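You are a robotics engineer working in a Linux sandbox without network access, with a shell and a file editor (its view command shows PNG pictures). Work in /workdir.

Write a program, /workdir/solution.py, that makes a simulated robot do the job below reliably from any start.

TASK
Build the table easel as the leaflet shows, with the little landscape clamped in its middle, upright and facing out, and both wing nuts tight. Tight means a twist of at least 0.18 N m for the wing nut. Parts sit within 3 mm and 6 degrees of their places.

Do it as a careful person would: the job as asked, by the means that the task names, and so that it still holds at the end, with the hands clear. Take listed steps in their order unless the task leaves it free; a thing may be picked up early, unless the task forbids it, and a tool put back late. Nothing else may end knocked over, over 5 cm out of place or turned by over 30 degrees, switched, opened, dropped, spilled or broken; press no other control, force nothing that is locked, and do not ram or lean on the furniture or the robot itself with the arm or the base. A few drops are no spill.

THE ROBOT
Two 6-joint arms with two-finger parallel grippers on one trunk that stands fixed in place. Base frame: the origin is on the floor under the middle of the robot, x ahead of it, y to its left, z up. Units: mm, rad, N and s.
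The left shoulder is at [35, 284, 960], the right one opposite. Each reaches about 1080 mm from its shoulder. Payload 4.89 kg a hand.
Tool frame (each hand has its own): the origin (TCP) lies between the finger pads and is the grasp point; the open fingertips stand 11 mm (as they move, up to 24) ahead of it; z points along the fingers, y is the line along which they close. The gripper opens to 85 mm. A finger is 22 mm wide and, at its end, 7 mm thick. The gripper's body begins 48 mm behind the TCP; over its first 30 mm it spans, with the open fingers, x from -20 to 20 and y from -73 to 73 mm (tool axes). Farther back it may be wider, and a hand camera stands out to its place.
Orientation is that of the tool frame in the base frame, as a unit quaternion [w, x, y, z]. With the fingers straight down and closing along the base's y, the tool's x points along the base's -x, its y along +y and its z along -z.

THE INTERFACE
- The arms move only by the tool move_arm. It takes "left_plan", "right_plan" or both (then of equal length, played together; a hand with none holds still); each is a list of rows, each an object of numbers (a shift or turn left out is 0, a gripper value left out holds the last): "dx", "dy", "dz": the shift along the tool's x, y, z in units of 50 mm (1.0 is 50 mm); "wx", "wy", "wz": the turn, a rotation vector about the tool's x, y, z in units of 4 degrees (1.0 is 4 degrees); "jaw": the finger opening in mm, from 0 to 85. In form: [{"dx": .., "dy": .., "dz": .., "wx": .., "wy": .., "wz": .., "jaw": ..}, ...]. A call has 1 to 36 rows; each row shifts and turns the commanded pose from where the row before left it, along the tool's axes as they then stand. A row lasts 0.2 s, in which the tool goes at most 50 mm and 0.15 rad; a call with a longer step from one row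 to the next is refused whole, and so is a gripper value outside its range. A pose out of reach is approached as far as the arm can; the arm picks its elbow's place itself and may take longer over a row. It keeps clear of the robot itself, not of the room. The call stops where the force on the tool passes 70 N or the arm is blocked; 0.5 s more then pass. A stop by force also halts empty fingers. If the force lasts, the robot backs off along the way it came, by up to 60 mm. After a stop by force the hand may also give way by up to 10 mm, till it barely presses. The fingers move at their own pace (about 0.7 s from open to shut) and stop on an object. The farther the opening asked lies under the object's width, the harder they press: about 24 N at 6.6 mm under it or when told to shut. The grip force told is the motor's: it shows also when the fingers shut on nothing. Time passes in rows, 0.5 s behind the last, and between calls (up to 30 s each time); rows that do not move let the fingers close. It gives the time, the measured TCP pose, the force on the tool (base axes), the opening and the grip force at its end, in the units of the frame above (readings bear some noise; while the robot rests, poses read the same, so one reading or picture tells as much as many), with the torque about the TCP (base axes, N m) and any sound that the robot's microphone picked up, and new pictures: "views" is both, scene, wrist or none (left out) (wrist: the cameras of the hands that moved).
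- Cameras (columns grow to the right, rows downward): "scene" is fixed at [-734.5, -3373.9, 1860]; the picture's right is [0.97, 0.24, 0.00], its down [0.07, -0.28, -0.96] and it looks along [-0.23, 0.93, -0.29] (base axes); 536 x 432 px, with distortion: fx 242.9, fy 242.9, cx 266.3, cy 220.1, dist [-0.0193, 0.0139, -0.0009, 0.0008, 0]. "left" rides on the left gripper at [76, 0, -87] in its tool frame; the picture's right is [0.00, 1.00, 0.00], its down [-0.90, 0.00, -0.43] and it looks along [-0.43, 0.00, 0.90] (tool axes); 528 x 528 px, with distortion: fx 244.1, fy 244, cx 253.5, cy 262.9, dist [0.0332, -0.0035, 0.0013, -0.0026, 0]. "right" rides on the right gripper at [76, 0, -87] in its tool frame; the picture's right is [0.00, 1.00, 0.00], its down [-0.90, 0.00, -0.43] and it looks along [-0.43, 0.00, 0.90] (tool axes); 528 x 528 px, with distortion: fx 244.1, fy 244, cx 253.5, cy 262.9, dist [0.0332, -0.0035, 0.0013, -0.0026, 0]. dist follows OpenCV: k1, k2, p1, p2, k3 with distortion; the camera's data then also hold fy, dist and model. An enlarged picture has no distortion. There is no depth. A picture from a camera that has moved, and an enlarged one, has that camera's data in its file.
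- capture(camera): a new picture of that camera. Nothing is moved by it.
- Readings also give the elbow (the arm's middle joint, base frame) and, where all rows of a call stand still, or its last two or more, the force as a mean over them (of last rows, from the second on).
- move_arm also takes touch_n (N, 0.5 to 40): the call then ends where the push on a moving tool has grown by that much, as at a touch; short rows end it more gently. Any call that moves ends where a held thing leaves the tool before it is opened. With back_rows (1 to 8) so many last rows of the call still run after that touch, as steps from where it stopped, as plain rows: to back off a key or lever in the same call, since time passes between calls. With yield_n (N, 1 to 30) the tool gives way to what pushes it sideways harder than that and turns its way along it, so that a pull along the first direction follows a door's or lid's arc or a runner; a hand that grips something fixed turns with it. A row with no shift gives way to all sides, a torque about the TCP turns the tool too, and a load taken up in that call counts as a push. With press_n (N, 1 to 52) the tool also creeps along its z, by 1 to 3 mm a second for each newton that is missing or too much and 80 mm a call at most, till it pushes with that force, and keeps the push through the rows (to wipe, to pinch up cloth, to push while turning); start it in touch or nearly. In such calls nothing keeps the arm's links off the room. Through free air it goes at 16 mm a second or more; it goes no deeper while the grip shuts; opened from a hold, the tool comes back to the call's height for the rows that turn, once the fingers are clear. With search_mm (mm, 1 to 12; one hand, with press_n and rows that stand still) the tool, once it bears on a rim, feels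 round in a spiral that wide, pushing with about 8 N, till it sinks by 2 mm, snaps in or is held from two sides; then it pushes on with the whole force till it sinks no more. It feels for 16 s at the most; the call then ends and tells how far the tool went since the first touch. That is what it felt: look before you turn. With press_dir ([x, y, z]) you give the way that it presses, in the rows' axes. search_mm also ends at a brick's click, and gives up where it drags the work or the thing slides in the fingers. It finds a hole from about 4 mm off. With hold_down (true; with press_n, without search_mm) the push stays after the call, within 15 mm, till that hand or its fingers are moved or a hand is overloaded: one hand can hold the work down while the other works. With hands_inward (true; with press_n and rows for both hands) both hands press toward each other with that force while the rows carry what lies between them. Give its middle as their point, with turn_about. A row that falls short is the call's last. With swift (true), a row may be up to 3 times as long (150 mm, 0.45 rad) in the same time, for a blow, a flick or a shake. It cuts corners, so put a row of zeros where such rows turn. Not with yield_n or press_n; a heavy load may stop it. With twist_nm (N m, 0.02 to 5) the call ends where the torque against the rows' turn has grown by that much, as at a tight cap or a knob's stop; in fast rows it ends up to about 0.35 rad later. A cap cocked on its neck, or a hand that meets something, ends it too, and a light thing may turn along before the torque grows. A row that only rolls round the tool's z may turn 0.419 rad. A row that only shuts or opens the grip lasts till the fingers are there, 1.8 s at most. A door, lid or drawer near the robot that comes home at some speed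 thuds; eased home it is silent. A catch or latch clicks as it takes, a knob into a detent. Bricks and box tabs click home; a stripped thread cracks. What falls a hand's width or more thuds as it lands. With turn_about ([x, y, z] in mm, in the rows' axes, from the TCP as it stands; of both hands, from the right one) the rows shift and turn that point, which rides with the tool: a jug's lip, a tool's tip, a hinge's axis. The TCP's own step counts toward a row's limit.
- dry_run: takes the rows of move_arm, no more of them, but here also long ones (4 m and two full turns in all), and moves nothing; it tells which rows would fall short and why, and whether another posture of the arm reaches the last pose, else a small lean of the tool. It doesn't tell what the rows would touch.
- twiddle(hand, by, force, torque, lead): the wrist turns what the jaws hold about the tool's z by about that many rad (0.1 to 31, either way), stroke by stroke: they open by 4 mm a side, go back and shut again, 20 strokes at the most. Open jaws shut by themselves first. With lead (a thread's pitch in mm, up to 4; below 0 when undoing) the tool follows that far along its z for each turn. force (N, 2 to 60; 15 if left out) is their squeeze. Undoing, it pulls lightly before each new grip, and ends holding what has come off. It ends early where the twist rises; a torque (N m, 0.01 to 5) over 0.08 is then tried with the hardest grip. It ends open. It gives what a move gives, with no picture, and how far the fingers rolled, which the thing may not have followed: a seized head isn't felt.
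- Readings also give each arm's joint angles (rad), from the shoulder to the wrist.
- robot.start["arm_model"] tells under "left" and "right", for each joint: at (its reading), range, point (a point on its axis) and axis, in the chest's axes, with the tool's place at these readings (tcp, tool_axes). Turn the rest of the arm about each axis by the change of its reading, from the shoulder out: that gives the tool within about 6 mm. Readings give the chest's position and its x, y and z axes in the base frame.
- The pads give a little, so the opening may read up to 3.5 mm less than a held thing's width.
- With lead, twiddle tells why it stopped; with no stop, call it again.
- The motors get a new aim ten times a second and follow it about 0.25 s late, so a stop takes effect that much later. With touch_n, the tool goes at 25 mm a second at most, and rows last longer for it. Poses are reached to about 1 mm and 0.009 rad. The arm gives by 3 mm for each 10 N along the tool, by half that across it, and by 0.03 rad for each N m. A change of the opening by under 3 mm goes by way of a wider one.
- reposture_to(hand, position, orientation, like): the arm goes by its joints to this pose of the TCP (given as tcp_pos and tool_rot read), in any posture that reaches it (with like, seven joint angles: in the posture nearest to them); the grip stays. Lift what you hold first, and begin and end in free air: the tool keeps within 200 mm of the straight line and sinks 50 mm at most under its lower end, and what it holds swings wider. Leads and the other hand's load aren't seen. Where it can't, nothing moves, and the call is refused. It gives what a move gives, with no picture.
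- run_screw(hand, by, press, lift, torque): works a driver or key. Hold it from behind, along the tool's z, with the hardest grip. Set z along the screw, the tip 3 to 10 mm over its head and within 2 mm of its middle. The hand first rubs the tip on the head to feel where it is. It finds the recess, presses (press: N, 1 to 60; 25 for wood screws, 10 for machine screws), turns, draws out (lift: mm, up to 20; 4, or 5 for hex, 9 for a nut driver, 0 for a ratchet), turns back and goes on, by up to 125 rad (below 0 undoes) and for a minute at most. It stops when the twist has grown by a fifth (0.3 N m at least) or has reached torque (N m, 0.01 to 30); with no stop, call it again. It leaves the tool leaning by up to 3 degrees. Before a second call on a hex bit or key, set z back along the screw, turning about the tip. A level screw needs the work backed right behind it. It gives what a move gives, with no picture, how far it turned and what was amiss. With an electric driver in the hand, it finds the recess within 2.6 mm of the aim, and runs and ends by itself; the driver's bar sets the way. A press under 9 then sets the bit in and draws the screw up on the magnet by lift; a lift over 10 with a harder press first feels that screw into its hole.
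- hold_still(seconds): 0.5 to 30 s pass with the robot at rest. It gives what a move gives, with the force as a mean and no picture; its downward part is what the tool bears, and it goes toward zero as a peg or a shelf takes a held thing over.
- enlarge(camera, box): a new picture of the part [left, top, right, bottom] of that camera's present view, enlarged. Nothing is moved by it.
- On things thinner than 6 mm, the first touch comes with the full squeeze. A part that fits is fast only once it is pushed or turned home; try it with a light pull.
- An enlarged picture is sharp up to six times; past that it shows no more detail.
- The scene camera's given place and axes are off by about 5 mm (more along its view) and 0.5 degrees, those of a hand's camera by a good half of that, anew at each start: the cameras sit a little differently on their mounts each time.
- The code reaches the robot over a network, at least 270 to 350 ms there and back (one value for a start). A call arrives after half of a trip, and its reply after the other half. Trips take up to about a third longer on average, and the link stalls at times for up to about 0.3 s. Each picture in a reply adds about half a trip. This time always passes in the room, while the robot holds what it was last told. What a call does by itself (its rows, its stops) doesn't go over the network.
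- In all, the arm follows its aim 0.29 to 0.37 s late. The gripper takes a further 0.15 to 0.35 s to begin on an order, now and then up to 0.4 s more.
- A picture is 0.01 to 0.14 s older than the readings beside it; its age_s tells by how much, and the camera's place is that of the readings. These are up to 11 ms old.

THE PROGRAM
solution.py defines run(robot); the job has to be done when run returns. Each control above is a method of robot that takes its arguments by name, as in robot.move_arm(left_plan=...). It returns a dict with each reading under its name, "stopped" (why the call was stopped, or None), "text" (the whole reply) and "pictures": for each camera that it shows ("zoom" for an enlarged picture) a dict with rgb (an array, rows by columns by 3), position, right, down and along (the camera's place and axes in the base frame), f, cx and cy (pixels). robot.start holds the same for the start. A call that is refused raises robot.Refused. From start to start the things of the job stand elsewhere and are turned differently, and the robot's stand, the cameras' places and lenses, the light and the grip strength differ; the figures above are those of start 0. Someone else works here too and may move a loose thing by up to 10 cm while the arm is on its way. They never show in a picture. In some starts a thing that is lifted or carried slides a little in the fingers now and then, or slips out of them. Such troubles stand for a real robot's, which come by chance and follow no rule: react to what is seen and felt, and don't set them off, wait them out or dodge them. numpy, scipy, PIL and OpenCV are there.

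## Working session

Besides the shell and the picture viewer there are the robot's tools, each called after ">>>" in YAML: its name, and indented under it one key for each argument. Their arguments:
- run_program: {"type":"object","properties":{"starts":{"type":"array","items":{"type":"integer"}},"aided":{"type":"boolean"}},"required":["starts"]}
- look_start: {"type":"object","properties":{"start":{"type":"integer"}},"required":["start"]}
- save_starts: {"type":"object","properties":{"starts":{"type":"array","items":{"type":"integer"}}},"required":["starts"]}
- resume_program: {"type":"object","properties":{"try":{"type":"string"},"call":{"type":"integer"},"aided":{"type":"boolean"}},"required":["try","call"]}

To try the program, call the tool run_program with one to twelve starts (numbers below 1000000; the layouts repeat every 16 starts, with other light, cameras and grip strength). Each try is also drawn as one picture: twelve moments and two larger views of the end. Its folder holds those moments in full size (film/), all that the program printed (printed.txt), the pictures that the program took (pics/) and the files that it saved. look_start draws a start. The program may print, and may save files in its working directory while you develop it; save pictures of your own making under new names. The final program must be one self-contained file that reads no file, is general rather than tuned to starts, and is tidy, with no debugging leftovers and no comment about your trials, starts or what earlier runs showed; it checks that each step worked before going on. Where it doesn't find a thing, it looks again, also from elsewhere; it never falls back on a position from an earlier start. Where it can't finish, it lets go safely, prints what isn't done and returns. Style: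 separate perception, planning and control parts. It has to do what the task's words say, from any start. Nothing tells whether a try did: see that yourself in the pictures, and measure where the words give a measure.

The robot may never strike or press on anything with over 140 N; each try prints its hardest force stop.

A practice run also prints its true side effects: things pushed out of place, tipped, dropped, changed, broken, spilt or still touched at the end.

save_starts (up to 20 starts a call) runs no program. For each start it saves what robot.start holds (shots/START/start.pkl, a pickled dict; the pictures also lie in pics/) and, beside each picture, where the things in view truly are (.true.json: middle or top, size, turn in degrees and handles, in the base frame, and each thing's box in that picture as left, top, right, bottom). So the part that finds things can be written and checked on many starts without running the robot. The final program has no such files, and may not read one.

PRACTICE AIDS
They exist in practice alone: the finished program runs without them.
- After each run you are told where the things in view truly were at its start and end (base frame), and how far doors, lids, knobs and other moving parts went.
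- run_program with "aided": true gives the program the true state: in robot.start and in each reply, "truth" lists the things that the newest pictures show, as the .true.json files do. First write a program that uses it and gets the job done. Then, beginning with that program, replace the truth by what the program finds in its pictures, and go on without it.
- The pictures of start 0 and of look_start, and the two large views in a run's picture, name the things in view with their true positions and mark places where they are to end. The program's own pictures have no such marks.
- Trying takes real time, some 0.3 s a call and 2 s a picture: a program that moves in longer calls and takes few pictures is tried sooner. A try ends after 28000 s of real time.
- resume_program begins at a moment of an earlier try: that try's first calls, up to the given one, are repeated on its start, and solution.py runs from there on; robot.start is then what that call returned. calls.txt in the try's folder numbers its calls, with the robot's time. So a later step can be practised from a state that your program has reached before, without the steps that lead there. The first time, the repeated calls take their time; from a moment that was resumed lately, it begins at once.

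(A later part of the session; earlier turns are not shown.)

```bash
cd /workdir; cat src/d_detect.py src/d_scene.py
```

```text
# ======================================================================================
# Perception, part 2: finding things on the table, and calibrating a camera on them.
# ======================================================================================

def ramp(value, low, high):
    return np.clip((value - low) / (high - low), 0, 1)


def hues(view):
    """How much redder and how much bluer than the table each pixel is, as logarithms."""
    return cv2.split(view.chroma - view.mount.table_colour)


def brassy(view):
    red, blue = hues(view)
    return ramp(blue + 1.5 * np.maximum(red - 0.05, 0), -0.15, -0.5) * ramp(red, -0.3, -0.2)


def papery(view):
    red, blue = hues(view)
    return ramp(blue - red, 0.18, 0.32) * ramp(red, -0.45, -0.35) * ramp(view.lab[..., 0], 25, 40)


def painted(view):
    """The blues and greens of the landscape, which neither wood nor bare canvas has."""
    return ramp(hues(view)[0], -0.3, -0.42)


def vivid(view):
    """Colours far from the line on which those of paper and of all woods lie."""
    red, blue = hues(view)
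    along = np.clip(0.6 * red - 0.8 * blue, -0.35, 0.25)
    return ramp(np.hypot(red - 0.6 * along, blue + 0.8 * along), 0.15, 0.3)


class Ground:
    """A square grid over the table, onto which pictures are laid at a chosen height."""

    def __init__(self, centre, radius, cell=2.5):
        self.cell = cell
        steps = np.arange(-radius, radius, cell)
        self.xy = np.stack(np.meshgrid(steps, steps), axis=-1) + centre[:2]

    def level(self, z):
        return np.dstack([self.xy, np.full(self.xy.shape[:2], z)])

    def laid(self, view, z, image):
        """An image of the view as it falls on the level z, and how well each cell is seen."""
        local = apply(inv(view.pose), self.level(z))
        pixels = project(view.lens, local)
        steepness = np.maximum(view.eye[2] - z, 0) / np.linalg.norm(local, axis=2)
        return sample(image, pixels), sample(view.clear, pixels) * (local[..., 2] > 20) * steepness ** 3

    def fused(self, views, z, images, blockers=()):
        """The mean of the views' images on a level, leaving out what the blockers hide."""
        total, weights = 0.0, 0.03
        for view, image in zip(views, images):
            values, weight = self.laid(view, z, image)
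            weight = weight * (1 - self.laid(view, z, view.covered(blockers))[0])
            total, weights = total + weight * values, weights + weight
        return np.float32(total / weights)

    def edge_field(self, views, z):
        """How edge-like the views find each cell on a level: a complex number at twice the edge's angle."""
        total, weights = 0.0, 0.1
        for view in views:
            lab, weight = self.laid(view, z, view.lab)
            slope = cv2.Sobel(lab, cv2.CV_32F, 1, 0, scale=1 / 8) + 1j * cv2.Sobel(lab, cv2.CV_32F, 0, 1, scale=1 / 8)
            field = -(slope ** 2).sum(axis=2)
            total, weights = total + weight * field / (np.abs(field) + 9.0), weights + weight
        return ndimage.gaussian_filter(np.complex64(total / weights), 0.6)

    def mean_under(self, image, offsets, yaw):
        """For each cell, the image's mean over these offsets (mm) from it, turned by the yaw."""
        cells = np.rint(apply(turn("z", yaw), offsets)[:, :2] / self.cell).astype(int)
        pad, size = np.abs(cells).max(), len(image)
        padded, total = np.pad(image, pad), np.zeros_like(image)
        for column, row in cells + pad:
            total += padded[row:row + size, column:column + size]
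        return total / len(cells)

    def best_places(self, score_at, yaws, z, count):
        """The poses at the highest local maxima of a score over cells and yaws."""
        best, best_yaw = np.zeros(self.xy.shape[:2], np.float32), np.zeros(self.xy.shape[:2])
        for yaw in yaws:
            score = score_at(yaw)
            best_yaw[score > best] = yaw
            best = np.maximum(best, score)
        tops = np.argwhere((best >= ndimage.maximum_filter(best, round(60 / self.cell))) & (best > 0))
        tops = [tuple(top) for top in tops[np.argsort(-best[tuple(tops.T)])[:count]]]
        return [shift(*self.xy[top], z) @ turn("z", best_yaw[top]) for top in tops]


def table_height(views, centre):
    """The level on which two views agree best."""
    ground = Ground(centre, 350, 3.0)
    levels = np.arange(450.0, min(view.eye[2] for view in views) - 200, 4.0)
    scores = []
    for z in levels:
        (a, seen_a), (b, seen_b) = (ground.laid(view, z, view.lab) for view in views)
        a, b = (np.tanh((lab - cv2.GaussianBlur(lab, (0, 0), 2.0)) / 1.5) for lab in (a, b))
        both = cv2.erode(np.float32(np.minimum(seen_a, seen_b) > 0.2), np.ones((9, 9)))[..., None]
        scores.append((a * b * both).sum() / math.sqrt((a * a * both).sum() * (b * b * both).sum() + 1e5))
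    return levels[np.argmax(scores)]


def outline_places(shape, rest, yaws, views, ground, table, count):
    """Places on the table where the top edges of a shape, resting so, lie on edges of the views."""
    points, tangents = apply(rest, shape.points), shape.tangents @ rest[:3, :3].T
    top = points[:, 2].max()
    sides = []
    for axis in (0, 1):
        edge = points[(points[:, 2] > top - 3.0) & (np.abs(tangents[:, axis]) > 0.9)]
        edge = edge[np.unique(np.rint(edge[:, :2] / np.roll((7.0, 2.0), axis)), axis=0, return_index=True)[1]]
        sides += [(1 - 2 * axis, edge[side * edge[:, 1 - axis] > 0]) for side in (-1, 1)]
    field = ground.edge_field(views, table + top)

    def score_at(yaw):
        along = np.float32((field * np.complex64(np.exp(-2j * yaw * DEG))).real)
        return math.prod(ground.mean_under(np.maximum(sign * along, 0), edge, yaw) + 0.02 for sign, edge in sides)

    return ground.best_places(score_at, yaws, table, count)


def patch_places(image, inside, outsides, yaws, ground, table, count):
    """Places on the table where an image is high on the inside points and low on each group outside."""
    def score_at(yaw):
        around = [ground.mean_under(image, points, yaw) for points in outsides]
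        return ground.mean_under(image, inside, yaw) - np.max(around, axis=0) - 0.05

    return ground.best_places(score_at, yaws, table, count)


def nut_places(views, ground, table, count, blockers):
    image = ground.fused(views, table + 9, map(brassy, views), blockers)
    inside = np.vstack([circle((0, 0, 0), 5, 8), box_corners((-15, -12, -9, 9, 12, 15), (0,), (0,))])
    outsides = [box_corners((-4, 0, 4), (-10.5, 10.5), (0,)), circle((0, 0, 0), 28, 12)]
    return patch_places(image, inside, outsides, range(0, 180, 15), ground, table, count)


def leaflet_places(views, ground, table, count, blockers):
    """Places where paper begins along a line that has the robot before it."""
    image = ground.fused(views, table, map(papery, views), blockers)
    along = np.linspace(-200, 200, 21)
    front = box_corners(along, (-106,), (0,))
    outsides = [np.vstack([front[::2], box_corners((-240, -222, 222, 240), (-90, -80), (0,))]), front]
    inside = box_corners(along, (-88, -62), (0,))
    x, y = ground.xy.mean(axis=(0, 1))
    return patch_places(image, inside, outsides, math.atan2(y, x) / DEG + np.arange(-180, 0, 3), ground, table, count)


def table_colour(views, centre, table):
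    """The commonest chroma on the table around a point."""
    laid = [Ground(centre, 200, 5.0).laid(view, table, view.chroma) for view in views]
    return np.median(np.vstack([chroma[weight > 0.05] for chroma, weight in laid]), axis=0)


def vivid_patches(views, ground, table, blockers):
    """Points of the table that large things of vivid colours stand on or hide: other people's things."""
    coloured = np.uint8(ground.fused(views, table + 20, map(vivid, views), blockers) > 0.4)
    labels, count = ndimage.label(cv2.dilate(coloured, np.ones((round(28 / ground.cell),) * 2)))
    mask = np.zeros_like(coloured)
    for label in range(1, count + 1):
        cells = np.argwhere((labels == label) & (coloured > 0))[:, ::-1]
        if len(cells) * ground.cell ** 2 > 2500:
            cv2.fillConvexPoly(mask, cv2.convexHull(np.int32(cells)), 1)
    return ground.xy[mask > 0]


def colour_share(test, pose, points, views, blockers):
    """How much of a colour the views show at these points of a thing, or None if they hardly show them."""
    total = weights = 0.0
    for view in views:
        spots = apply(pose, points)
        pixels = view.pixels(spots[view.shows(spots, blockers)])
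        if len(pixels) > 2:
            breadth = np.linalg.svd(pixels - pixels.mean(axis=0), compute_uv=False).min()
            total, weights = total + breadth * sample(test(view), pixels[None]).mean(), weights + breadth
    return total / weights if weights > 0.02 * np.linalg.norm(np.ptp(points, axis=0)) else None


def calibrate(mount, shape, pose, views, freedom, blockers=()):
    """Correct a camera's mount so that all its views show the shape at one pose. Returns that pose."""
    spread = np.r_[np.full(3, 4.0), np.full(3, 0.3 * DEG)]
    loose = freedom_in(np.eye(4), (5, 5, 5), (0.4, 0.4, 0.8))
    seen_at = [fit_pose(shape, pose, [view], loose, blockers) for view in views]
    size = 6 + freedom.shape[1]
    for reach in (2.0, 3.0, 2.5, 2.0, 1.5):
        matrix, vector = np.eye(size), np.r_[-pose_twist(mount.correction) / spread, np.zeros(size - 6)]
        for view, own in zip(views, seen_at):
            for edges in visible_edges(shape, own, [view], blockers):
                offsets, scores = edges.match(reach)
                found = edges.pixels + offsets[:, None] * edges.normals
                misses = ((found - view.pixels(apply(pose, edges.points))) * edges.normals).sum(axis=1)
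                local = inv(view.pose) @ pose
                pull = edges.pull @ local[:3, :3].T
                slopes = np.c_[-np.c_[pull, np.cross(apply(local, edges.points), pull)] * spread,
                               edges.slopes @ freedom]
                weighted = slopes.T * robust_weights(offsets, scores, edges, reach) * 0.12
                matrix, vector = matrix + weighted @ slopes, vector + weighted @ misses
        step = np.linalg.solve(matrix, vector)
        mount.correction = mount.correction @ twist_pose(step[:6] * spread)
        pose = pose @ twist_pose(freedom @ step[6:])
        seen_at = [pose] * len(views)
    return pose


# ======================================================================================
# Perception, part 3: what is known of the things on the table.
# ======================================================================================

class Thing:
    """A part or other thing; its pose is None while it is lost or in a hand."""

    def __init__(self, kind):
        self.kind, self.shape = kind, SHAPES[kind]
        self.pose = None
        self.seat = None
        self.rest = RESTS[kind][0]

    @property
    def corners(self):
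        return apply(self.pose, self.shape.corners)

    @property
    def middle(self):
        return (self.corners.min(axis=0) + self.corners.max(axis=0)) / 2


def upright_frame(shape, pose):
    """In the shape's frame: a frame under its middle with the axes of the robot's base."""
    corners = apply(pose, shape.corners)
    return inv(pose) @ shift(*corners.mean(axis=0)[:2], corners[:, 2].min())


def sliding(shape, pose, distance, angle, height=0.0):
    """The freedom of a thing that may have slid and turned on the table."""
    return freedom_in(upright_frame(shape, pose), (distance, distance, height), (0, 0, angle))


def best_views(shape, pose, views, blockers, count=4):
    """The views that show most of a shape, largest."""
    def worth(view):
        edges = Edges(shape, pose, view, blockers)
        return np.linalg.norm(edges.pull, axis=1).sum()
    return sorted(views, key=worth, reverse=True)[:count] if len(views) > count else views


class Scene:
    """The table, the things on it, and the room that they leave."""

    CLUTTER_HEIGHT = 115.0
    LIKE, SURE = 0.62, 0.8    # likenesses that tell a thing, and that it lies flat
    # For some things a colour, the share of it that they should show, and the points on them that show it.
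    MARKS = {"upright": (brassy, 0.25, box_corners((-1, 1), (-1, 1), (250, 256, 262))),
             "nut": (brassy, 0.25, np.vstack([circle((0, 0, 10.8), 5.5, 6), box_corners((-13, 13), (0,), (12, 15))])),
             "canvas": (painted, 0.25, box_corners((-60, -20, 20, 60), (-8.2,), (40, 70, 100))),
             "leaflet": (papery, 0.7, np.array([(x, 0.362 * z - 97, z) for x in range(-190, 200, 38)
                                                for z in (15, 90, 165, 240)]))}

    def __init__(self, headroom, elbowroom):
        self.headroom = headroom    # the height under which all counts as taken until the table is surveyed
        self.elbowroom = elbowroom  # and how far an arm may reach until the leaflet has shown where the wall is
        self.table = None
        self.clutter = self.patch = self.wall = None
        self.shunned = []           # points of the table where a part could not be put down
        self.holder_empty = False
        kinds = "base canvas holder leaflet ledge clamp rail upright upright nut nut".split()
        self.things = [Thing(kind) for kind in kinds]
        self.base, self.canvas, self.holder, self.leaflet = self.things[:4]

    def of_kind(self, kind):
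        return [thing for thing in self.things if thing.kind == kind]

    def placed(self, but=()):
        return [thing for thing in self.things if thing.pose is not None and thing not in but]

    def easel(self):
        return [self.base] + [thing for thing in self.things if thing.seat is not None]

    def move_easel(self, pose):
        """Note a new pose of the base; the mounted parts go along."""
        motion = pose @ inv(self.base.pose)
        for part in self.easel():
            part.pose = motion @ part.pose

    def face_from_leaflet(self):
        """The base is the same both ways round: call the side away from the leaflet its front."""
        if self.base.pose[:3, 1] @ self.leaflet.pose[:3, 1] < 0:
            self.base.pose = self.base.pose @ turn("z", 180)

    def open_seats(self, kind):
        taken = [thing.seat[:3, 3] for thing in self.of_kind(kind) if thing.seat is not None]
        return [seat for seat in SEATS[kind] if not any(np.allclose(seat[:3, 3], spot) for spot in taken)]

    def seat_pose(self, kind, seat, spot):
        """Where a seat is, going by the parts that bear it, and of the two studs by that nearer to the spot."""
        if kind == "upright":
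            return self.base.pose @ seat
        if kind == "canvas":
            ledge = self.of_kind("ledge")[0]
            pose = ledge.pose @ inv(ledge.seat) @ seat
            return pose @ shift(x=-(inv(self.base.pose) @ pose)[0, 3])
        if kind == "nut":
            holes = apply(self.of_kind("rail")[0].pose, box_corners((-POST_X, POST_X), (0,), (RAIL_TOP,)))
            pose = self.base.pose @ seat
            pose[:2, 3] = min(holes, key=lambda hole: np.linalg.norm(hole - pose[:3, 3]))[:2]
            return pose
        posts = sorted(self.of_kind("upright"), key=lambda post: post.seat[0, 3])
        tips = [apply(post.pose, (0, 0, STUD_TIP)) for post in posts]
        across = self.of_kind("clamp")[0].pose[:3, 0] if kind == "rail" else tips[1] - tips[0]
        frame = shift(*np.mean(tips, axis=0)) @ turn("z", math.atan2(across[1], across[0]) / DEG) @ shift(z=-STUD_Z)
        if kind == "rail":
            near = np.argmin([np.linalg.norm(tip - spot) for tip in tips])
            frame[:3, 3] += tips[near] - apply(frame, (posts[near].seat[0, 3], 0, STUD_Z))
        return frame @ seat

    def blockers(self, *but):
        return [(thing.shape, thing.pose) for thing in self.placed(but)]

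    def gaps(self, spheres, ignore=()):
        """Each sphere's clearance."""
        points = spheres[..., :3].reshape(-1, 3)
        gaps = points[:, 2] - (self.table if self.clutter is not None else self.headroom)
        if "table" in ignore:
            gaps += 1000
        for thing in self.placed(ignore):
            local = apply(inv(thing.pose), points)
            near = (np.maximum(thing.shape.low - local, local - thing.shape.high) < 90).all(axis=1)
            for solid in thing.shape.solids if near.any() else ():
                gaps[near] = np.minimum(gaps[near], solid.clearance(local[near]))
        if self.wall is not None:
            gaps = np.minimum(gaps, self.wall_gaps(points))
        if self.clutter is not None:
            above = points[:, 2] - self.table - self.CLUTTER_HEIGHT
            low = above < 90
            beside = self.clutter.query(points[low, :2], distance_upper_bound=90)[0]
            gaps[low] = np.minimum(gaps[low], np.hypot(np.maximum(above[low], 0), beside) - 2)
        return gaps.reshape(spheres.shape[:-1]) - spheres[..., 3]

    def wall_gaps(self, points):
        """Clearance from the wall, and from the shelves and cupboards that may line it on either side of the work."""
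        x, y, z = apply(inv(self.wall), points).T
        shelves, cupboards = -150 - y, np.maximum(-370 - y, z - 350)
        return np.minimum(110 - y, np.maximum(630 - np.abs(x), np.minimum(shelves, cupboards)))

    def mark_ground(self):
        """Note the patch of the table that the things have shown to be there, and the wall behind the leaflet.

        The long things lie roughly square to that wall.
        """
        long_things = [inv(self.leaflet.pose) @ thing.pose for thing in self.placed(self.of_kind("nut") + [self.holder])]
        square = np.angle(np.exp(4j * DEG * np.array([heading(pose) for pose in long_things])).sum(), deg=True) / 4
        self.wall = self.leaflet.pose @ turn("z", square)
        corners = np.vstack([thing.corners for thing in self.placed([self.leaflet])])[:, :2]
        self.patch = ConvexHull(corners).equations

    def overhang(self, points):
        """How far each point lies outside the patch."""
        return (points[..., :2] @ self.patch[:, :2].T + self.patch[:, 2]).max(axis=-1)

    def supports(self, thing, poses):
        """At which of these poses the middle half of a thing lies over the patch."""
        core = (thing.shape.corners + thing.shape.corners.mean(axis=0)) / 2
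        return self.overhang(np.einsum("nij,kj->nki", poses[:, :3, :3], core) + poses[:, None, :3, 3]).max(axis=1) < 0

    def spots(self, thing):
        """Points of the patch with some room around them for a thing."""
        points = Ground(self.base.middle, 500, 22.0).level(self.table).reshape(-1, 3)
        points = points[self.overhang(points) < -10]
        for spot in self.shunned:
            points = points[np.linalg.norm(points - spot, axis=1) > 70]
        return points[self.gaps(np.c_[points + 10 * UP, 0 * points[:, 0]], [thing, "table"]) > 20]

    def map_clutter(self, views):
        ground = Ground(self.base.middle, 640, 4.0)
        patches = vivid_patches(views, ground, self.table, self.blockers())
        self.clutter = cKDTree(np.vstack([patches, ground.xy[0, 0] - 1e4]))

    def is_taken(self, thing, pose):
        """Whether the thing, at this pose, would lie in another."""
        points = apply(pose, thing.shape.points[::5] * 0.8 + thing.shape.corners.mean(axis=0) * 0.2)
        inside = np.zeros(len(points), bool)
        for other in self.placed([thing, self.holder]):
            for solid in other.shape.solids:
                inside |= solid.clearance(apply(inv(other.pose), points)) < 2.0
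        return inside.mean() > (0.4 if thing.kind == "nut" else 0.12)

    def likeness(self, thing, pose, views):
        """How well the views bear out the thing at a pose, from 0 to 1: by its edges, and its colour if it tells."""
        blockers = self.blockers(thing)
        score = agreement(thing.shape, pose, best_views(thing.shape, pose, views, blockers), blockers)
        if thing is self.leaflet:
            score = min(1.0, 1.6 * score)
        if thing.kind in self.MARKS:
            colour = self.colouring(thing, pose, views)
            score *= 0.8 if colour is None else 0.5 + 0.5 * colour
        return score

    def colouring(self, thing, pose, views):
        """How well the views show a thing's telling colour at a pose, from 0 to 1. None if they hardly show its place."""
        test, full, points = self.MARKS[thing.kind]
        opaque = [(thing.shape, pose)] if thing in (self.canvas, self.leaflet) else []
        share = colour_share(test, pose, points, views, self.blockers(thing) + opaque)
        return share and ramp(share, 0.4 * full, full)

    def is_reversed(self, views):
        """Whether the views show the canvas to face the other way than was thought."""
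        front, back = (self.colouring(self.canvas, self.canvas.pose @ turn("z", yaw), views) for yaw in (0, 180))
        return (0.3 if back is None else back) > (0.3 if front is None else front)

    def places(self, thing, rest, views, centre, radius):
        blockers = self.blockers(thing)
        if thing is self.leaflet:
            return leaflet_places(views, Ground(centre, radius + 100, 4.0), self.table, 4, blockers)
        if thing.kind == "nut":
            places = nut_places(views, Ground(centre, radius), self.table, 7, blockers)
            yaws = (0,) if lean(rest) < 45 else (-30, 0, 30, 150, 180, 210)
            return [place @ turn("z", yaw) for place in places for yaw in yaws]
        yaws = np.arange(0, 360 if thing.kind in ONE_SIDED else 180, 2.5)
        places = outline_places(thing.shape, rest, yaws, views, Ground(centre, radius), self.table, 7)
        return places + [place @ turn("z", 180) for place in places if thing.kind in ONE_SIDED]

    def fit_resting(self, thing, guess, views):
        """The pose near a guess at which the views show a thing that rests on the table."""
        distance, angle = {"nut": (3, 8), "leaflet": (10, 1.5)}.get(thing.kind, (3, 1.5))
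        blockers = self.blockers(thing)
        return fit_pose(thing.shape, guess, best_views(thing.shape, guess, views, blockers),
                        sliding(thing.shape, guess, distance, angle), blockers)

    def rests(self, thing):
        """How a thing may rest unless it has toppled."""
        return [shift(z=HOLDER_FLOOR)] if thing is self.canvas and not self.holder_empty else RESTS[thing.kind]

    def candidates(self, thing, views, centre, radius, rests=None):
        """Poses on the table at which the views may show a thing, as (likeness, pose), best first."""
        guesses = [place @ rest for rest in rests or self.rests(thing)
                   for place in self.places(thing, rest, views, centre, radius)]
        poses = [self.fit_resting(thing, guess, views) for guess in guesses if not self.is_taken(thing, guess)]
        return sorted(((self.likeness(thing, pose, views), pose) for pose in poses), key=first, reverse=True)

    def fit_fallen(self, thing, guess, views):
        """The pose near a rough guess at which the views show a thing that may lean on another."""
        shifts, turns = np.array([(2, 2, 2), (14, 14, 8)] if thing.kind == "nut" else [(10, 4, 5), (4, 4, 3)])
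        blockers = self.blockers(thing)
        views = best_views(thing.shape, guess, views, blockers)
        for loose in (1.0, 0.5):
            freedom = freedom_in(shift(*thing.shape.corners.mean(axis=0)), loose * shifts, loose * turns)
            guess = fit_pose(thing.shape, guess, views, freedom, blockers)
        return guess

    def suspects(self, thing, views, centre, radius):
        """The best pose at each place where the views may show a fallen thing, as (likeness, pose), best first."""
        shape, blockers = thing.shape, self.blockers(thing)
        found = self.candidates(thing, views, centre, radius, self.rests(thing) + TOPPLED[thing.kind])
        if found and found[0][0] < self.SURE:
            poses = [self.fit_fallen(thing, pose, views) for _, pose in found[:6]]
            found += [(self.likeness(thing, pose, views) - 0.05, pose) for pose in poses if is_propped(thing.kind, pose)]
        found = sorted((pair for pair in found if not self.is_taken(thing, pair[1])), key=first, reverse=True)
        best = []
        while found:
            middles = np.array([apply(pose, shape.corners.mean(axis=0)) for _, pose in found])
            here = np.linalg.norm(middles - middles[0], axis=1) < 30
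            rivals = [pair for pair in itertools.compress(found, here) if pair[0] > found[0][0] - 0.15]
            views_here = best_views(shape, found[0][1], views, blockers)
            best.append(max(rivals, key=lambda pair: evidence(shape, pair[1], views_here, blockers)))
            found = list(itertools.compress(found, ~here))
        return best

    def find(self, things, views, centre, radius):
        """Look for the lost ones of these things. Returns those that are still lost."""
        for kind in dict.fromkeys(thing.kind for thing in things if thing.pose is None):
            lost = [thing for thing in things if thing.kind == kind and thing.pose is None]
            for likeness, pose in self.candidates(lost[0], views, centre, radius):
                if lost and likeness > self.LIKE and not self.is_taken(lost[0], pose):
                    self.put(lost.pop(0), pose)
        return [thing for thing in things if thing.pose is None]

    def put(self, thing, pose):
        """Note where a loose thing lies. The canvas's holder is under it until it is first taken out."""
        thing.pose = pose
        thing.rest = nearest_rest(thing.kind, pose)
        if thing is self.canvas and not self.holder_empty:
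            self.holder.pose = raised(pose, -HOLDER_FLOOR)
```

```bash
cd /workdir; cat src/c_vision.py src/e_planning.py
```

```text
# ======================================================================================
# Perception, part 1: pictures, and fitting a shape's edges to them.
# ======================================================================================

def fingertip_reach(opening):
    """How far the fingertips stand ahead of the TCP; they swing forward as they shut."""
    swing = math.asin(opening / 114.3 - 0.087)
    return 11.0 + 53.5 * (math.cos(swing) - math.cos(41 * DEG))


def gripper_shape(opening):
    """What of the gripper can come between its own camera and the work, in the tool frame."""
    shape = Shape()
    tip, pad = fingertip_reach(opening), opening / 2
    shape.solid(box_corners((-20, 20), (-36, 36), (-100, -48)))
    for side in (-1, 1):
        shape.solid(np.vstack([box_corners((-11, 11), (side * pad, side * (pad + 7)), (tip,)),
                               box_corners((-11, 11), (side * pad, side * (pad + 14)), (tip - 8, tip - 38))]))
        shape.solid(np.vstack([box_corners((-19, 19), (side * pad, side * (pad + 30)), (tip - 36,)),
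                               box_corners((-19, 19), (side * 6, side * 72), (-80,))]))
    return shape


class Mount:
    """Where a hand's camera sits: as the robot gives it, and the correction found for it."""

    def __init__(self, tool, picture):
        self.given = inv(tool) @ self.given_pose(picture)
        self.correction = np.eye(4)
        self.lens = picture
        self.table_colour = None

    @staticmethod
    def given_pose(picture):
        return pose_from_axes([picture["right"], picture["down"], picture["along"]], picture["position"])

    @property
    def camera(self):
        return self.given @ self.correction


def project(lens, local):
    """Pixels of points given in the camera's frame."""
    depth = np.maximum(local[..., 2], 1.0)
    x, y = local[..., 0] / depth, local[..., 1] / depth
    if "dist" in lens:
        k1, k2, p1, p2, k3 = lens["dist"]
        r2 = np.minimum(x * x + y * y, 4.0)
        gain = 1 + r2 * (k1 + r2 * (k2 + r2 * k3))
        x, y = (x * gain + 2 * p1 * x * y + p2 * (r2 + 2 * x * x),
                y * gain + p1 * (r2 + 2 * y * y) + 2 * p2 * x * y)
    return np.stack([lens["f"] * x + lens["cx"], lens.get("fy", lens["f"]) * y + lens["cy"]], axis=-1)


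def sample(image, pixels):
    pixels = pixels.astype(np.float32)
    return cv2.remap(image, pixels[..., 0], pixels[..., 1], cv2.INTER_LINEAR, borderMode=cv2.BORDER_REPLICATE)


class View:
    """A hand camera's picture, with its place and its colour gradients."""

    def __init__(self, picture, mount, opening):
        self.lens, self.mount = picture, mount
        self.tool = Mount.given_pose(picture) @ inv(mount.given)
        self.gripper = gripper_shape(opening)
        self.lab = cv2.cvtColor(np.asarray(picture["rgb"], np.float32) / 255, cv2.COLOR_RGB2LAB)
        smooth = cv2.GaussianBlur(self.lab, (0, 0), 0.8)
        self.gx = cv2.Sobel(smooth, cv2.CV_32F, 1, 0, scale=1 / 8)
        self.gy = cv2.Sobel(smooth, cv2.CV_32F, 0, 1, scale=1 / 8)

    @property
    def pose(self):
        return self.tool @ self.mount.camera

    @property
    def eye(self):
        return self.pose[:3, 3]

    def chroma(self):
        logs = np.log(cv2.GaussianBlur(np.float32(self.lens["rgb"]), (0, 0), 0.6) + 8)
        return logs[..., ::2] - logs[..., 1:2]

    def clear(self):
        """A mask of the pixels that the gripper leaves free."""
        mask = np.pad(1 - self.covered([(self.gripper, self.tool)])[1:-1, 1:-1], 1)
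        return cv2.erode(mask, np.ones((7, 7)))

    def covered(self, blockers):
        """A mask of the pixels that show these (shape, pose) pairs."""
        mask = np.zeros(self.lab.shape[:2], np.float32)
        for shape, pose in blockers:
            for solid in shape.solids:
                corners = np.clip(self.pixels(apply(pose, solid.corners)), -2e4, 2e4)
                cv2.fillConvexPoly(mask, cv2.convexHull(np.rint(corners).astype(np.int32)), 1)
        return mask

    def pixels(self, points):
        return project(self.lens, apply(inv(self.pose), points))

    def shows(self, points, blockers=()):
        """Which points lie in the picture, clear of the gripper and of the (shape, pose) blockers."""
        local = apply(inv(self.pose), points)
        pixels = project(self.lens, local)
        height, width = self.lab.shape[:2]
        seen = (local[:, 2] > 20) & (pixels > 4).all(axis=1) & (pixels < (width - 5, height - 5)).all(axis=1)
        for shape, pose, margin in [(self.gripper, self.tool, 1.0)] + [(s, p, -0.3) for s, p in blockers]:
            back = inv(pose)
            seen[seen] = ~shape.hides(apply(back, points[seen]), apply(back, self.eye), margin)
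        return seen


class Edges:
    """A shape's visible edge points in one view, and how edge-like the picture is across each."""

    CONTRAST = 1.5
    BEVEL = 0.3    # mm by which an edge may seem to lie off, however close the view

    def __init__(self, shape, pose, view, blockers=()):
        self.view = view
        points, tangents, weights = shape.outline(apply(inv(pose), view.eye))
        seen = view.shows(apply(pose, points), blockers)
        points, tangents, weights = points[seen], tangents[seen], weights[seen]
        pixels = view.pixels(apply(pose, points))
        along = view.pixels(apply(pose, points + 0.1 * tangents)) - pixels
        self.points, self.pixels = points, pixels
        self.normals = unit(along)[:, ::-1] * (1, -1)
        self.weights = weights * self.distinct(tangents)
        steps = [view.pixels(apply(pose, points + 0.1 * axis)) - pixels for axis in np.eye(3)]
        self.pull = np.stack([(step * self.normals).sum(axis=1) / 0.1 for step in steps], axis=1)
        self.slopes = np.c_[self.pull, np.cross(points, self.pull)]
        scale = np.median(np.linalg.norm(self.pull, axis=1)) if len(points) else 0.0
        self.slack = max(1.0, self.BEVEL * scale)
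        self.trust = 1 / (1 + 4 * (self.BEVEL * scale) ** 2)

    def distinct(self, tangents):
        """Less weight for edges that nearly fall together in the picture, as they blur each other."""
        weights = np.ones(len(self.points))
        if len(weights) > 1:
            a, b = cKDTree(self.pixels).query_pairs(9, output_type="ndarray").T
            across = np.abs(((self.pixels[a] - self.pixels[b]) * self.normals[a]).sum(axis=1))
            apart = np.linalg.norm(np.cross(self.points[a] - self.points[b], tangents[a]), axis=1)
            close = (np.abs((self.normals[a] * self.normals[b]).sum(axis=1)) > 0.95) & (across < 3) & (apart > 1.2)
            weights[a[close]] = weights[b[close]] = 0.3
        return weights

    def strength(self, reach):
        """Gradient across the edge, less that along it, from -reach to reach pixels off each point."""
        offsets = np.arange(-reach, reach + 1)
        spots = self.pixels[:, None] + offsets[:, None] * self.normals[:, None]
        tangent = (self.normals[:, ::-1] * (1, -1))[:, None]
        gx, gy = (sum(sample(g, spots + k * tangent) for k in (-1.5, 0, 1.5)) / 3
                  for g in (self.view.gx, self.view.gy))
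        nx, ny = self.normals[:, 0, None, None], self.normals[:, 1, None, None]
        across = np.linalg.norm(gx * nx + gy * ny, axis=2)
        return np.maximum(across - np.linalg.norm(gy * nx - gx * ny, axis=2), 0)

    def peaks(self, reach):
        """Offsets (pixels) and scores (0 to 1) of the sharp edges across each point."""
        strength = self.strength(reach + 3)
        far_before, before, middle, after, far_after = (
            strength[:, 3 + k:strength.shape[1] - 3 + k] for k in (-3, -1, 0, 1, 3))
        height = np.maximum(middle - 0.8 * np.minimum(far_before, far_after), 0)
        scores = np.where((middle >= before) & (middle > after), height / (height + self.CONTRAST), 0)
        fine = 0.5 * (before - after) / np.minimum(before + after - 2 * middle, -1e-6)
        return np.arange(-reach, reach + 1) + np.clip(fine, -0.5, 0.5), scores

    def match(self, spread):
        """For each point the offset of the likeliest edge within about the spread, and its score."""
        spread *= self.slack
        offsets, scores = self.peaks(math.ceil(2 * spread))
        best = (scores * np.exp(-0.5 * (offsets / spread) ** 2)).argmax(axis=1)
        rows = np.arange(len(best))
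        return offsets[rows, best], scores[rows, best]

    def hits(self):
        """For each point, from 0 to 1, how surely it lies on an edge."""
        offsets, scores = self.match(1.5)
        return np.clip(scores / 0.3, 0, 1) * (np.abs(offsets) < 1.8 * self.slack)


def visible_edges(shape, pose, views, blockers):
    edges = [Edges(shape, pose, view, blockers) for view in views]
    return [e for e in edges if len(e.points)]


def search_pose(shape, pose, views, freedom, blockers):
    """Coarse step: of many poses drawn from the freedom, the one with most edges under the outline."""
    random = np.random.default_rng(0)
    tables = []
    for edges in visible_edges(shape, pose, views, blockers):
        slopes = edges.slopes @ freedom
        spread = np.linalg.norm(slopes, axis=1)
        reach = int(np.clip(3 * np.percentile(spread, 80), 4, 120))
        tables.append((slopes, edges.peaks(reach)[1], edges.weights, reach, np.median(spread)))
    best = np.zeros((1, freedom.shape[1]))
    for scatter in (1.2, 0.4, 0.15):
        draws = np.repeat(best, 2400 // len(best), axis=0)
        draws = np.vstack([best, draws + scatter * random.normal(size=draws.shape)])
        total = np.zeros(len(draws))
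        for slopes, scores, weights, reach, spread in tables:
            width = max(1.0, 0.15 * scatter * spread)
            bump = -0.3 * (np.arange(-math.ceil(2 * width), math.ceil(2 * width) + 1) / width) ** 2
            wide = np.maximum(ndimage.grey_dilation(scores, structure=0.5 * bump[None]), 0)
            columns = np.clip(np.rint(draws @ slopes.T).astype(int) + reach, 0, 2 * reach)
            total += wide[np.arange(len(wide)), columns] @ weights
        total *= 1 - 0.006 * (draws ** 2).sum(axis=1)
        best = draws[np.argsort(-total)[:24]]
    return best[0]


def robust_weights(offsets, scores, edges, spread):
    return edges.trust * edges.weights * scores ** 2 / (1 + (2 * offsets / spread / edges.slack) ** 2) ** 2


def fit_pose(shape, guess, views, freedom, blockers=(), search=True):
    """The pose near the guess at which the shape's edges lie on those of the pictures.

    The columns of freedom are the twists (in the shape's frame) by which the guess may be off.
    """
    amount = search_pose(shape, guess, views, freedom, blockers) if search else np.zeros(freedom.shape[1])
    for spread in (4.0, 3.0, 2.0, 1.5, 1.2):
        matrix, vector = np.eye(len(amount)), -amount
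        for edges in visible_edges(shape, guess @ twist_pose(freedom @ amount), views, blockers):
            offsets, scores = edges.match(spread)
            slopes = edges.slopes @ freedom
            weighted = slopes.T * robust_weights(offsets, scores, edges, spread)
            matrix, vector = matrix + weighted @ slopes, vector + weighted @ offsets
        amount = amount + np.linalg.solve(matrix, vector)
    return guess @ twist_pose(freedom @ amount)


def share_found(outlines, credit=0.0):
    """The share of these Edges that lies on edges of the pictures, in the direction where it is least.

    Credit counts as so many points found, for a thing that is trusted to be there while it is hidden.
    """
    total, found = (2 + credit) * np.eye(2), credit * np.eye(2)
    for edges in outlines:
        total = total + (edges.normals.T * edges.weights) @ edges.normals
        found = found + (edges.normals.T * edges.weights * edges.hits()) @ edges.normals
    return np.linalg.eigvals(np.linalg.solve(total, found)).real.min()


def agreement(shape, pose, views, blockers=(), credit=0.0):
    return share_found(visible_edges(shape, pose, views, blockers), credit)


def evidence(shape, pose, views, blockers=()):
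    """The edge points that the views bear out, less those that they do not: this tells rival poses apart."""
    return sum(edges.weights @ (edges.hits() - 0.6) for edges in visible_edges(shape, pose, views, blockers))


def freedom_in(frame, shifts, turns):
    """Freedom for fit_pose: shifts (mm) and turns (degrees) along the axes of a frame on the shape."""
    axes, origin = frame[:3, :3].T, frame[:3, 3]
    columns = [np.r_[axis, 0, 0, 0] * size for axis, size in zip(axes, shifts) if size]
    columns += [np.r_[np.cross(origin, axis), axis] * size * DEG for axis, size in zip(axes, turns) if size]
    return np.array(columns).T


# ======================================================================================
# Planning, part 1: the arms' kinematics, clearances and routes.
# ======================================================================================

POINTING_DOWN = np.diag([1.0, -1.0, -1.0, 1.0])


def chain(a, b, count, radius):
    """Spheres (x, y, z, radius) from a to b, for one pair of points or a batch of them."""
    a, b = np.asarray(a, float), np.asarray(b, float)
    centres = np.stack([a + (b - a) * k for k in np.linspace(0, 1, count)], axis=-2)
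    return np.concatenate([centres, np.full(centres.shape[:-1] + (1,), float(radius))], axis=-1)


@functools.lru_cache(maxsize=64)
def hand_spheres(opening):
    """The gripper and its camera as spheres in the tool frame."""
    tip, pad = fingertip_reach(opening), opening / 2
    spheres = [chain((0, 0, -120), (0, 0, -180), 4, 41), chain((0, -20, -67), (0, 20, -67), 3, 21),
               chain((0, -20, -90), (0, 20, -90), 3, 26), chain((-46, 0, -95), (-46, 0, -110), 2, 17),
               chain((82, 0, -100), (82, 0, -100), 1, 22), chain((45, 0, -117), (62, 0, -109), 2, 11)]
    for side in (-1, 1):
        spheres.append(chain((-7.5, side * (pad + 3.5), tip - 3.7), (7.5, side * (pad + 3.5), tip - 3.7), 4, 3.7))
        for x in (-1, 1):
            spheres += [chain((5 * x, side * (pad + 7), tip - 15), (5 * x, side * (pad + 7), tip - 35), 3, 7),
                        chain((6 * x, side * (pad + 23), tip - 47), (6 * x, side * 58, tip - 98), 5, 10),
                        chain((11 * x, side * (pad + 9), tip - 45), (11 * x, side * 15, -75), 3, 9)]
    return np.vstack(spheres)


@functools.lru_cache(maxsize=None)
def shape_spheres(shape):
    """Points all over a part, as spheres of no size."""
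    points = np.vstack([shape.corners, shape.points])
    _, picked = np.unique(np.rint(points / 14), axis=0, return_index=True)
    return np.c_[points[picked], np.zeros(len(picked))]


def carried(poses, spheres):
    """Spheres given in a moving frame, at each of its poses."""
    centres = np.einsum("nij,kj->nki", poses[:, :3, :3], spheres[:, :3]) + poses[:, None, :3, 3]
    return np.concatenate([centres, np.broadcast_to(spheres[:, 3:], centres.shape[:2] + (1,))], axis=2)


def sphere_gaps(a, b):
    """For each step, the least gap between two sets of spheres."""
    p, q = a[..., :3], b[..., :3].swapaxes(1, 2)
    squares = (p * p).sum(axis=2, keepdims=True) + (q * q).sum(axis=1, keepdims=True) - 2 * p @ q
    return ((np.sqrt(np.abs(squares)) - b[:, None, :, 3]).min(axis=2) - a[..., 3]).min(axis=1)


class Kinematics:
    """One six-joint arm, in the posture with its elbow up and its wrist outward."""

    def __init__(self, model, chest):
        points, axes = np.array(model["point"]) + chest, np.array(model["axis"])
        across = axes[1]
        self.foot, self.side = points[0], np.sign(axes[0][2])
        self.upper = np.linalg.norm(np.cross(points[3] - points[1], across))
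        self.fore = np.linalg.norm(np.cross(points[4] - points[3], across))
        self.offset = abs((points[5] - points[0]) @ across)
        self.link = abs((points[6] - points[5]) @ axes[5])
        self.hand = abs((np.array(model["tcp"]) + chest - points[5]) @ axes[6])
        self.limits = np.delete(np.array(model["range"]), 2, axis=0) + (0.04, -0.04)
        self.limits[2] = 0.22, 2.76
        self.limits[4] = 0.45, 2.48

    def forward(self, joints):
        """Tool poses and the spheres of the links, for a batch of joint angles."""
        q = np.atleast_2d(joints).T[:, :, None]
        out = np.hstack([np.cos(q[0]), np.sin(self.side * q[0]), 0 * q[0]])
        inward = self.side * np.cross(UP, out)
        elbow = self.foot + self.upper * (np.sin(q[1]) * out + np.cos(q[1]) * UP)
        start = elbow + self.fore * (np.sin(q[1] + q[2]) * out + np.cos(q[1] + q[2]) * UP)
        pitch = q[1] + q[2] - q[3]
        link = np.cos(pitch) * out - np.sin(pitch) * UP
        z = -(np.cos(pitch) * UP + np.sin(pitch) * out) * np.sin(q[4]) + inward * np.cos(q[4])
        x = -link * np.cos(q[5]) - np.cross(z, link) * np.sin(self.side * q[5])
        second = start + self.offset * inward
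        third = second + self.link * link
        poses = np.tile(np.eye(4), (len(z), 1, 1))
        poses[:, :3] = np.stack([x, np.cross(z, x), z, third + self.hand * z], axis=2)
        foot = self.foot + 0 * out
        trunk = np.hstack([chain(foot - 130 * UP, foot, 3, 68),
                           chain(foot + 138 * inward, elbow + 138 * inward, 7, 60),
                           chain(elbow, elbow + 70 * inward, 2, 62)])
        wrist = np.hstack([chain(start - 15 * inward, second, 4, 46), chain(second - 20 * link, third, 4, 46),
                           chain(third - 20 * z, third + 35 * z, 2, 45)])
        return poses, trunk, chain(elbow, start, 9, 46), wrist

    def tool(self, joints):
        return self.forward(joints)[0][0]

    def spheres(self, joints):
        """The whole arm, roughly, with its hand and camera."""
        poses, *links = self.forward(joints)
        hand = np.vstack([chain((0, 0, -20), (0, 0, -140), 3, 70), (82, 0, -100, 25)])
        return np.vstack([link[0] for link in links] + [carried(poses, hand)[0]])

    def solve(self, pose):
        """The joint angles for a tool pose, or None where it is out of reach."""
        x, z = pose[:3, 0], pose[:3, 2]
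        third = pose[:3, 3] - self.hand * z - self.foot
        radius = math.hypot(third[0], third[1])
        if radius < self.offset + 25:
            return None
        bearing = math.atan2(third[1], third[0]) - self.side * math.asin(self.offset / radius)
        out = np.array([math.cos(bearing), math.sin(bearing), 0.0])
        swing = math.acos(np.clip(self.side * (out[0] * z[1] - out[1] * z[0]), -1, 1))
        pitch = math.atan2(-z @ out, -z[2])
        link = math.cos(pitch) * out - math.sin(pitch) * UP
        ahead, high = (third - self.link * link) @ out, (third - self.link * link)[2]
        bend = (ahead ** 2 + high ** 2 - self.upper ** 2 - self.fore ** 2) / (2 * self.upper * self.fore)
        if abs(bend) > 1:
            return None
        elbow = math.acos(bend)
        shoulder = math.atan2(ahead, high) - math.atan2(self.fore * math.sin(elbow), self.upper + self.fore * bend)
        roll = self.side * math.atan2(pose[:3, 1] @ link, -x @ link)
        joints = np.array([self.side * bearing, shoulder, elbow, shoulder + elbow - pitch, swing, roll])
        return joints if ((joints >= self.limits[:, 0]) & (joints <= self.limits[:, 1])).all() else None

    def trace(self, poses):
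        """Joint angles for a row of close tool poses, as far as the arm can follow them."""
        joints = []
        for pose in poses:
            solved = self.solve(pose)
            if solved is None or joints and np.abs(solved - joints[-1]).max() > 0.5:
                break
            joints.append(solved)
        return np.array(joints)


def between(a, b, step, angle):
    """Poses from a to b, both included, at most a step (mm) and an angle (degrees) apart."""
    twist = pose_twist(inv(a) @ b)
    count = max(1, math.ceil(np.linalg.norm(twist[:3]) / step), math.ceil(np.linalg.norm(twist[3:]) / DEG / angle))
    return [a @ twist_pose(twist * k / count) for k in range(count + 1)]


def through(poses, step, angle):
    """Poses along straight moves through these poses."""
    return poses[:1] + [pose for a, b in zip(poses, poses[1:]) for pose in between(a, b, step, angle)[1:]]


class Planner:
    """Clearances and routes for one arm, among the things of the scene and the other arm."""

    STAND = Solid(box_corners((-140, 160), (-530, 530), (745, 797)))
    MAST = chain((-40, 0, 820), (-40, 0, 1560), 12, 60)
    MARGIN = 22.0
    FOLDED = (-0.2, 1.6, 1.4, math.pi / 2)
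    PARKED = np.array([-0.5, -0.3, 1.1, 0.8, math.pi / 2, 0.0])
    SWEEP = np.array([1, 1, 0.6, 0.5, 0.4, 0.2])    # about how far the hand goes with each joint, in m

    def __init__(self, hand, other, scene):
        self.hand, self.other, self.scene = hand, other, scene
        self.arm = hand.arm
        self.bumps = np.zeros((0, 6))    # joint angles at which the arm has met something unknown

    def own_spheres(self, jaw=None):
        """The hand as it is, with its load, and as it will be once its fingers have gone to this opening."""
        hand = self.hand
        spheres = [hand_spheres(opening) for opening in {round(hand.opening), round(jaw or hand.opening)}]
        if hand.load:
            spheres.append(carried(hand.held[None], shape_spheres(hand.load.shape))[0])
        return np.vstack(spheres)

    def clearance(self, joints, spheres, ignore=(), other_aside=False):
        """The least gap at each set of joint angles, with these spheres (tool frame) for the hand."""
        poses, trunk, forearm, wrist = self.arm.forward(joints)
        hand = carried(poses, spheres)
        moving = np.hstack([hand, wrist, forearm])
        whole = np.hstack([moving, trunk[:, 3:]])
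        other = self.other.arm.spheres(self.PARKED if other_aside else self.other.joints)
        reach = (np.linalg.norm(moving[..., :2] - self.arm.foot[:2], axis=2) + moving[..., 3]).max(axis=1)
        from_bumps = np.abs(np.atleast_2d(joints)[:, None] - self.bumps) @ self.SWEEP * 1000
        return np.min([self.scene.gaps(moving, ignore).min(axis=1),
                       from_bumps.min(axis=1, initial=math.inf) - 150,
                       (self.scene.elbowroom if self.scene.wall is None else math.inf) - reach,
                       (self.STAND.clearance(moving[..., :3]) - moving[..., 3]).min(axis=1) - 8,
                       (self.STAND.clearance(forearm[..., :3]) - forearm[..., 3]).min(axis=1) - 36,
                       sphere_gaps(whole, self.MAST[None]),
                       sphere_gaps(whole, other[None]) - 35,
                       sphere_gaps(hand, np.hstack([trunk, forearm[:, :-1]])) - 30,
                       sphere_gaps(wrist, trunk) - 20], axis=0)

    def lowest(self, joints, opening):
        """The height of the lowest point of the hand and wrist."""
        poses, _, _, wrist = self.arm.forward(joints)
        spheres = np.hstack([carried(poses, hand_spheres(opening)), wrist])
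        return (spheres[..., 2] - spheres[..., 3]).min()

    def exits(self, pose, room):
        """Ways out from a tool pose that close in on nothing, as (length, joint angles), shortest first.

        They lead back along the fingers or not, then up, and inward too where the reach demands it.
        """
        inward = unit((self.arm.foot - pose[:3, 3]) * (1, 1, 0))
        exits = {}
        for back, share in itertools.product((0, 72), (0.0, 0.3, 0.8)):
            corner = pose @ shift(z=-back)
            path = [pose @ shift(z=-step) for step in range(0, back, 12)]
            path += [shift(*(height * (UP + share * inward))) @ corner for height in range(0, 372, 12)]
            joints = self.arm.trace(path)
            if len(joints):
                gaps = room(joints)
                clear = np.logical_and.accumulate(gaps >= min(gaps[0] - 2.0, self.MARGIN)).sum()
                for steps in (0, 4, 9, 15, 22, 30):
                    if back // 12 + steps < clear:
                        exits.setdefault(back + 12 * steps, joints[:back // 12 + steps + 1])
        return sorted(exits.items(), key=first)

    def route(self, goal, jaw=None):
        """Joint angles along a clear way from where the arm is to a tool pose, or None."""
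        room = functools.partial(self.clearance, spheres=self.own_spheres(jaw))
        starts = self.exits(self.hand.aim, room) or [(0, self.hand.joints[None])]
        ends = self.exits(goal, room)
        if not ends or room(ends[0][1][0])[0] < -2.0:
            return None
        for (_, out), (_, back) in sorted(itertools.product(starts, ends), key=lambda pair: pair[0][0] + pair[1][0]):
            way = self.extended(out, back[-1], room)
            if way is not None:
                return np.vstack([way, back[-2::-1]])
        return self.detour([way for _, way in starts], [way for _, way in ends], room)

    def extended(self, way, joints, room):
        """A way, led on to these joint angles, or None if that is not passable."""
        link = np.linspace(way[-1], joints, 2 + int(np.abs((joints - way[-1]) * self.SWEEP).max() / 0.02))
        return np.vstack([way[:-1], link]) if self.passable(link, room) else None

    def detour(self, starts, ends, room):
        """A route by way of scattered postures, the nearest first: ways grow from both ends till two meet."""
        random = np.random.default_rng(0)
        a, b = starts[0][0], ends[0][0]
        folded = np.r_[(a[0] + b[0]) / 2, self.FOLDED, (a[5] + b[5]) / 2]
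        stops = random.dirichlet((0.6, 0.6, 0.6), 700) @ np.array([a, b, folded]) + random.normal(0, 0.25, (700, 6))
        stops = np.clip(stops, *self.arm.limits.T)
        level = self.arm.forward(np.vstack([a, b, stops]))[0][:, 2, 2]
        stops = stops[level[2:] < level[:2].max() + 0.2]
        stops = stops[room(stops) > self.MARGIN + 10]
        for stop in sorted(stops, key=lambda stop: self.apart(a, stop) + self.apart(stop, b))[::2]:
            grown = []
            for ways in starts, ends:
                nearest = sorted(ways, key=lambda way: self.apart(way[-1], stop))[:2]
                way = next((way for way in (self.extended(way, stop, room) for way in nearest) if way is not None), None)
                if way is not None:
                    ways.append(way)
                    grown.append(way)
            if len(grown) == 2:
                return self.shortened(np.vstack([grown[0], grown[1][-2::-1]]), room)
        return None

    def shortened(self, way, room):
        """A way with its needless bends cut off."""
        for share in (0.1, 0.25, 0.4, 0.55):
            start = int(share * len(way))
            for end in range(int(0.9 * len(way)), start + 4, -max(3, len(way) // 8)):
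                cut = self.extended(way[:start + 1], way[end], room)
                if cut is not None:
                    way = np.vstack([cut, way[end + 1:]])
                    break
        return way

    def passable(self, joints, room):
        """Whether a way keeps the margin. Near its ends it may have less, but must not close in."""
        points = self.arm.forward(joints)[0][:, :3, 3]
        needed = np.full(len(joints), self.MARGIN)
        for point, gap in zip(points[[0, -1]], room(joints[[0, -1]])):
            needed = np.minimum(needed, gap - 2.0 + 0.15 * np.maximum(np.linalg.norm(points - point, axis=1) - 40, 0))
        return all((room(joints[k::4]) >= needed[k::4]).all() for k in (0, 2, 1, 3) if k < len(joints))

    def view_pose(self, target, bearing, slant, distance):
        """A tool pose whose camera sees the target from this bearing, slanted from the vertical."""
        frame = turn("z", bearing) @ POINTING_DOWN @ turn("y", -max(0.0, slant - 20))
        way = apply(turn("z", bearing) @ turn("y", slant), UP)
        return shift(*(target + distance * way - apply(frame, self.hand.mount.camera[:3, 3]))) @ frame

    def view_poses(self, target, distances, slants, bearings=range(0, 360, 30)):
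        """The clear ones of these view poses, as (tool pose, joint angles)."""
        poses = [self.view_pose(target, *spot) for spot in itertools.product(bearings, slants, distances)]
        solved = [(pose, q) for pose, q in ((pose, self.arm.solve(pose)) for pose in poses) if q is not None]
        if not solved:
            return []
        gaps = self.clearance([q for _, q in solved], self.own_spheres(), other_aside=True)
        return [pair for pair, gap in zip(solved, gaps) if gap > self.MARGIN]

    def apart(self, a, b):
        """A measure of how far the arm has to move between two sets of joint angles."""
        return float(np.abs(a - b) @ self.SWEEP)

    def travel(self, joints):
        return self.apart(self.hand.joints, joints)
```

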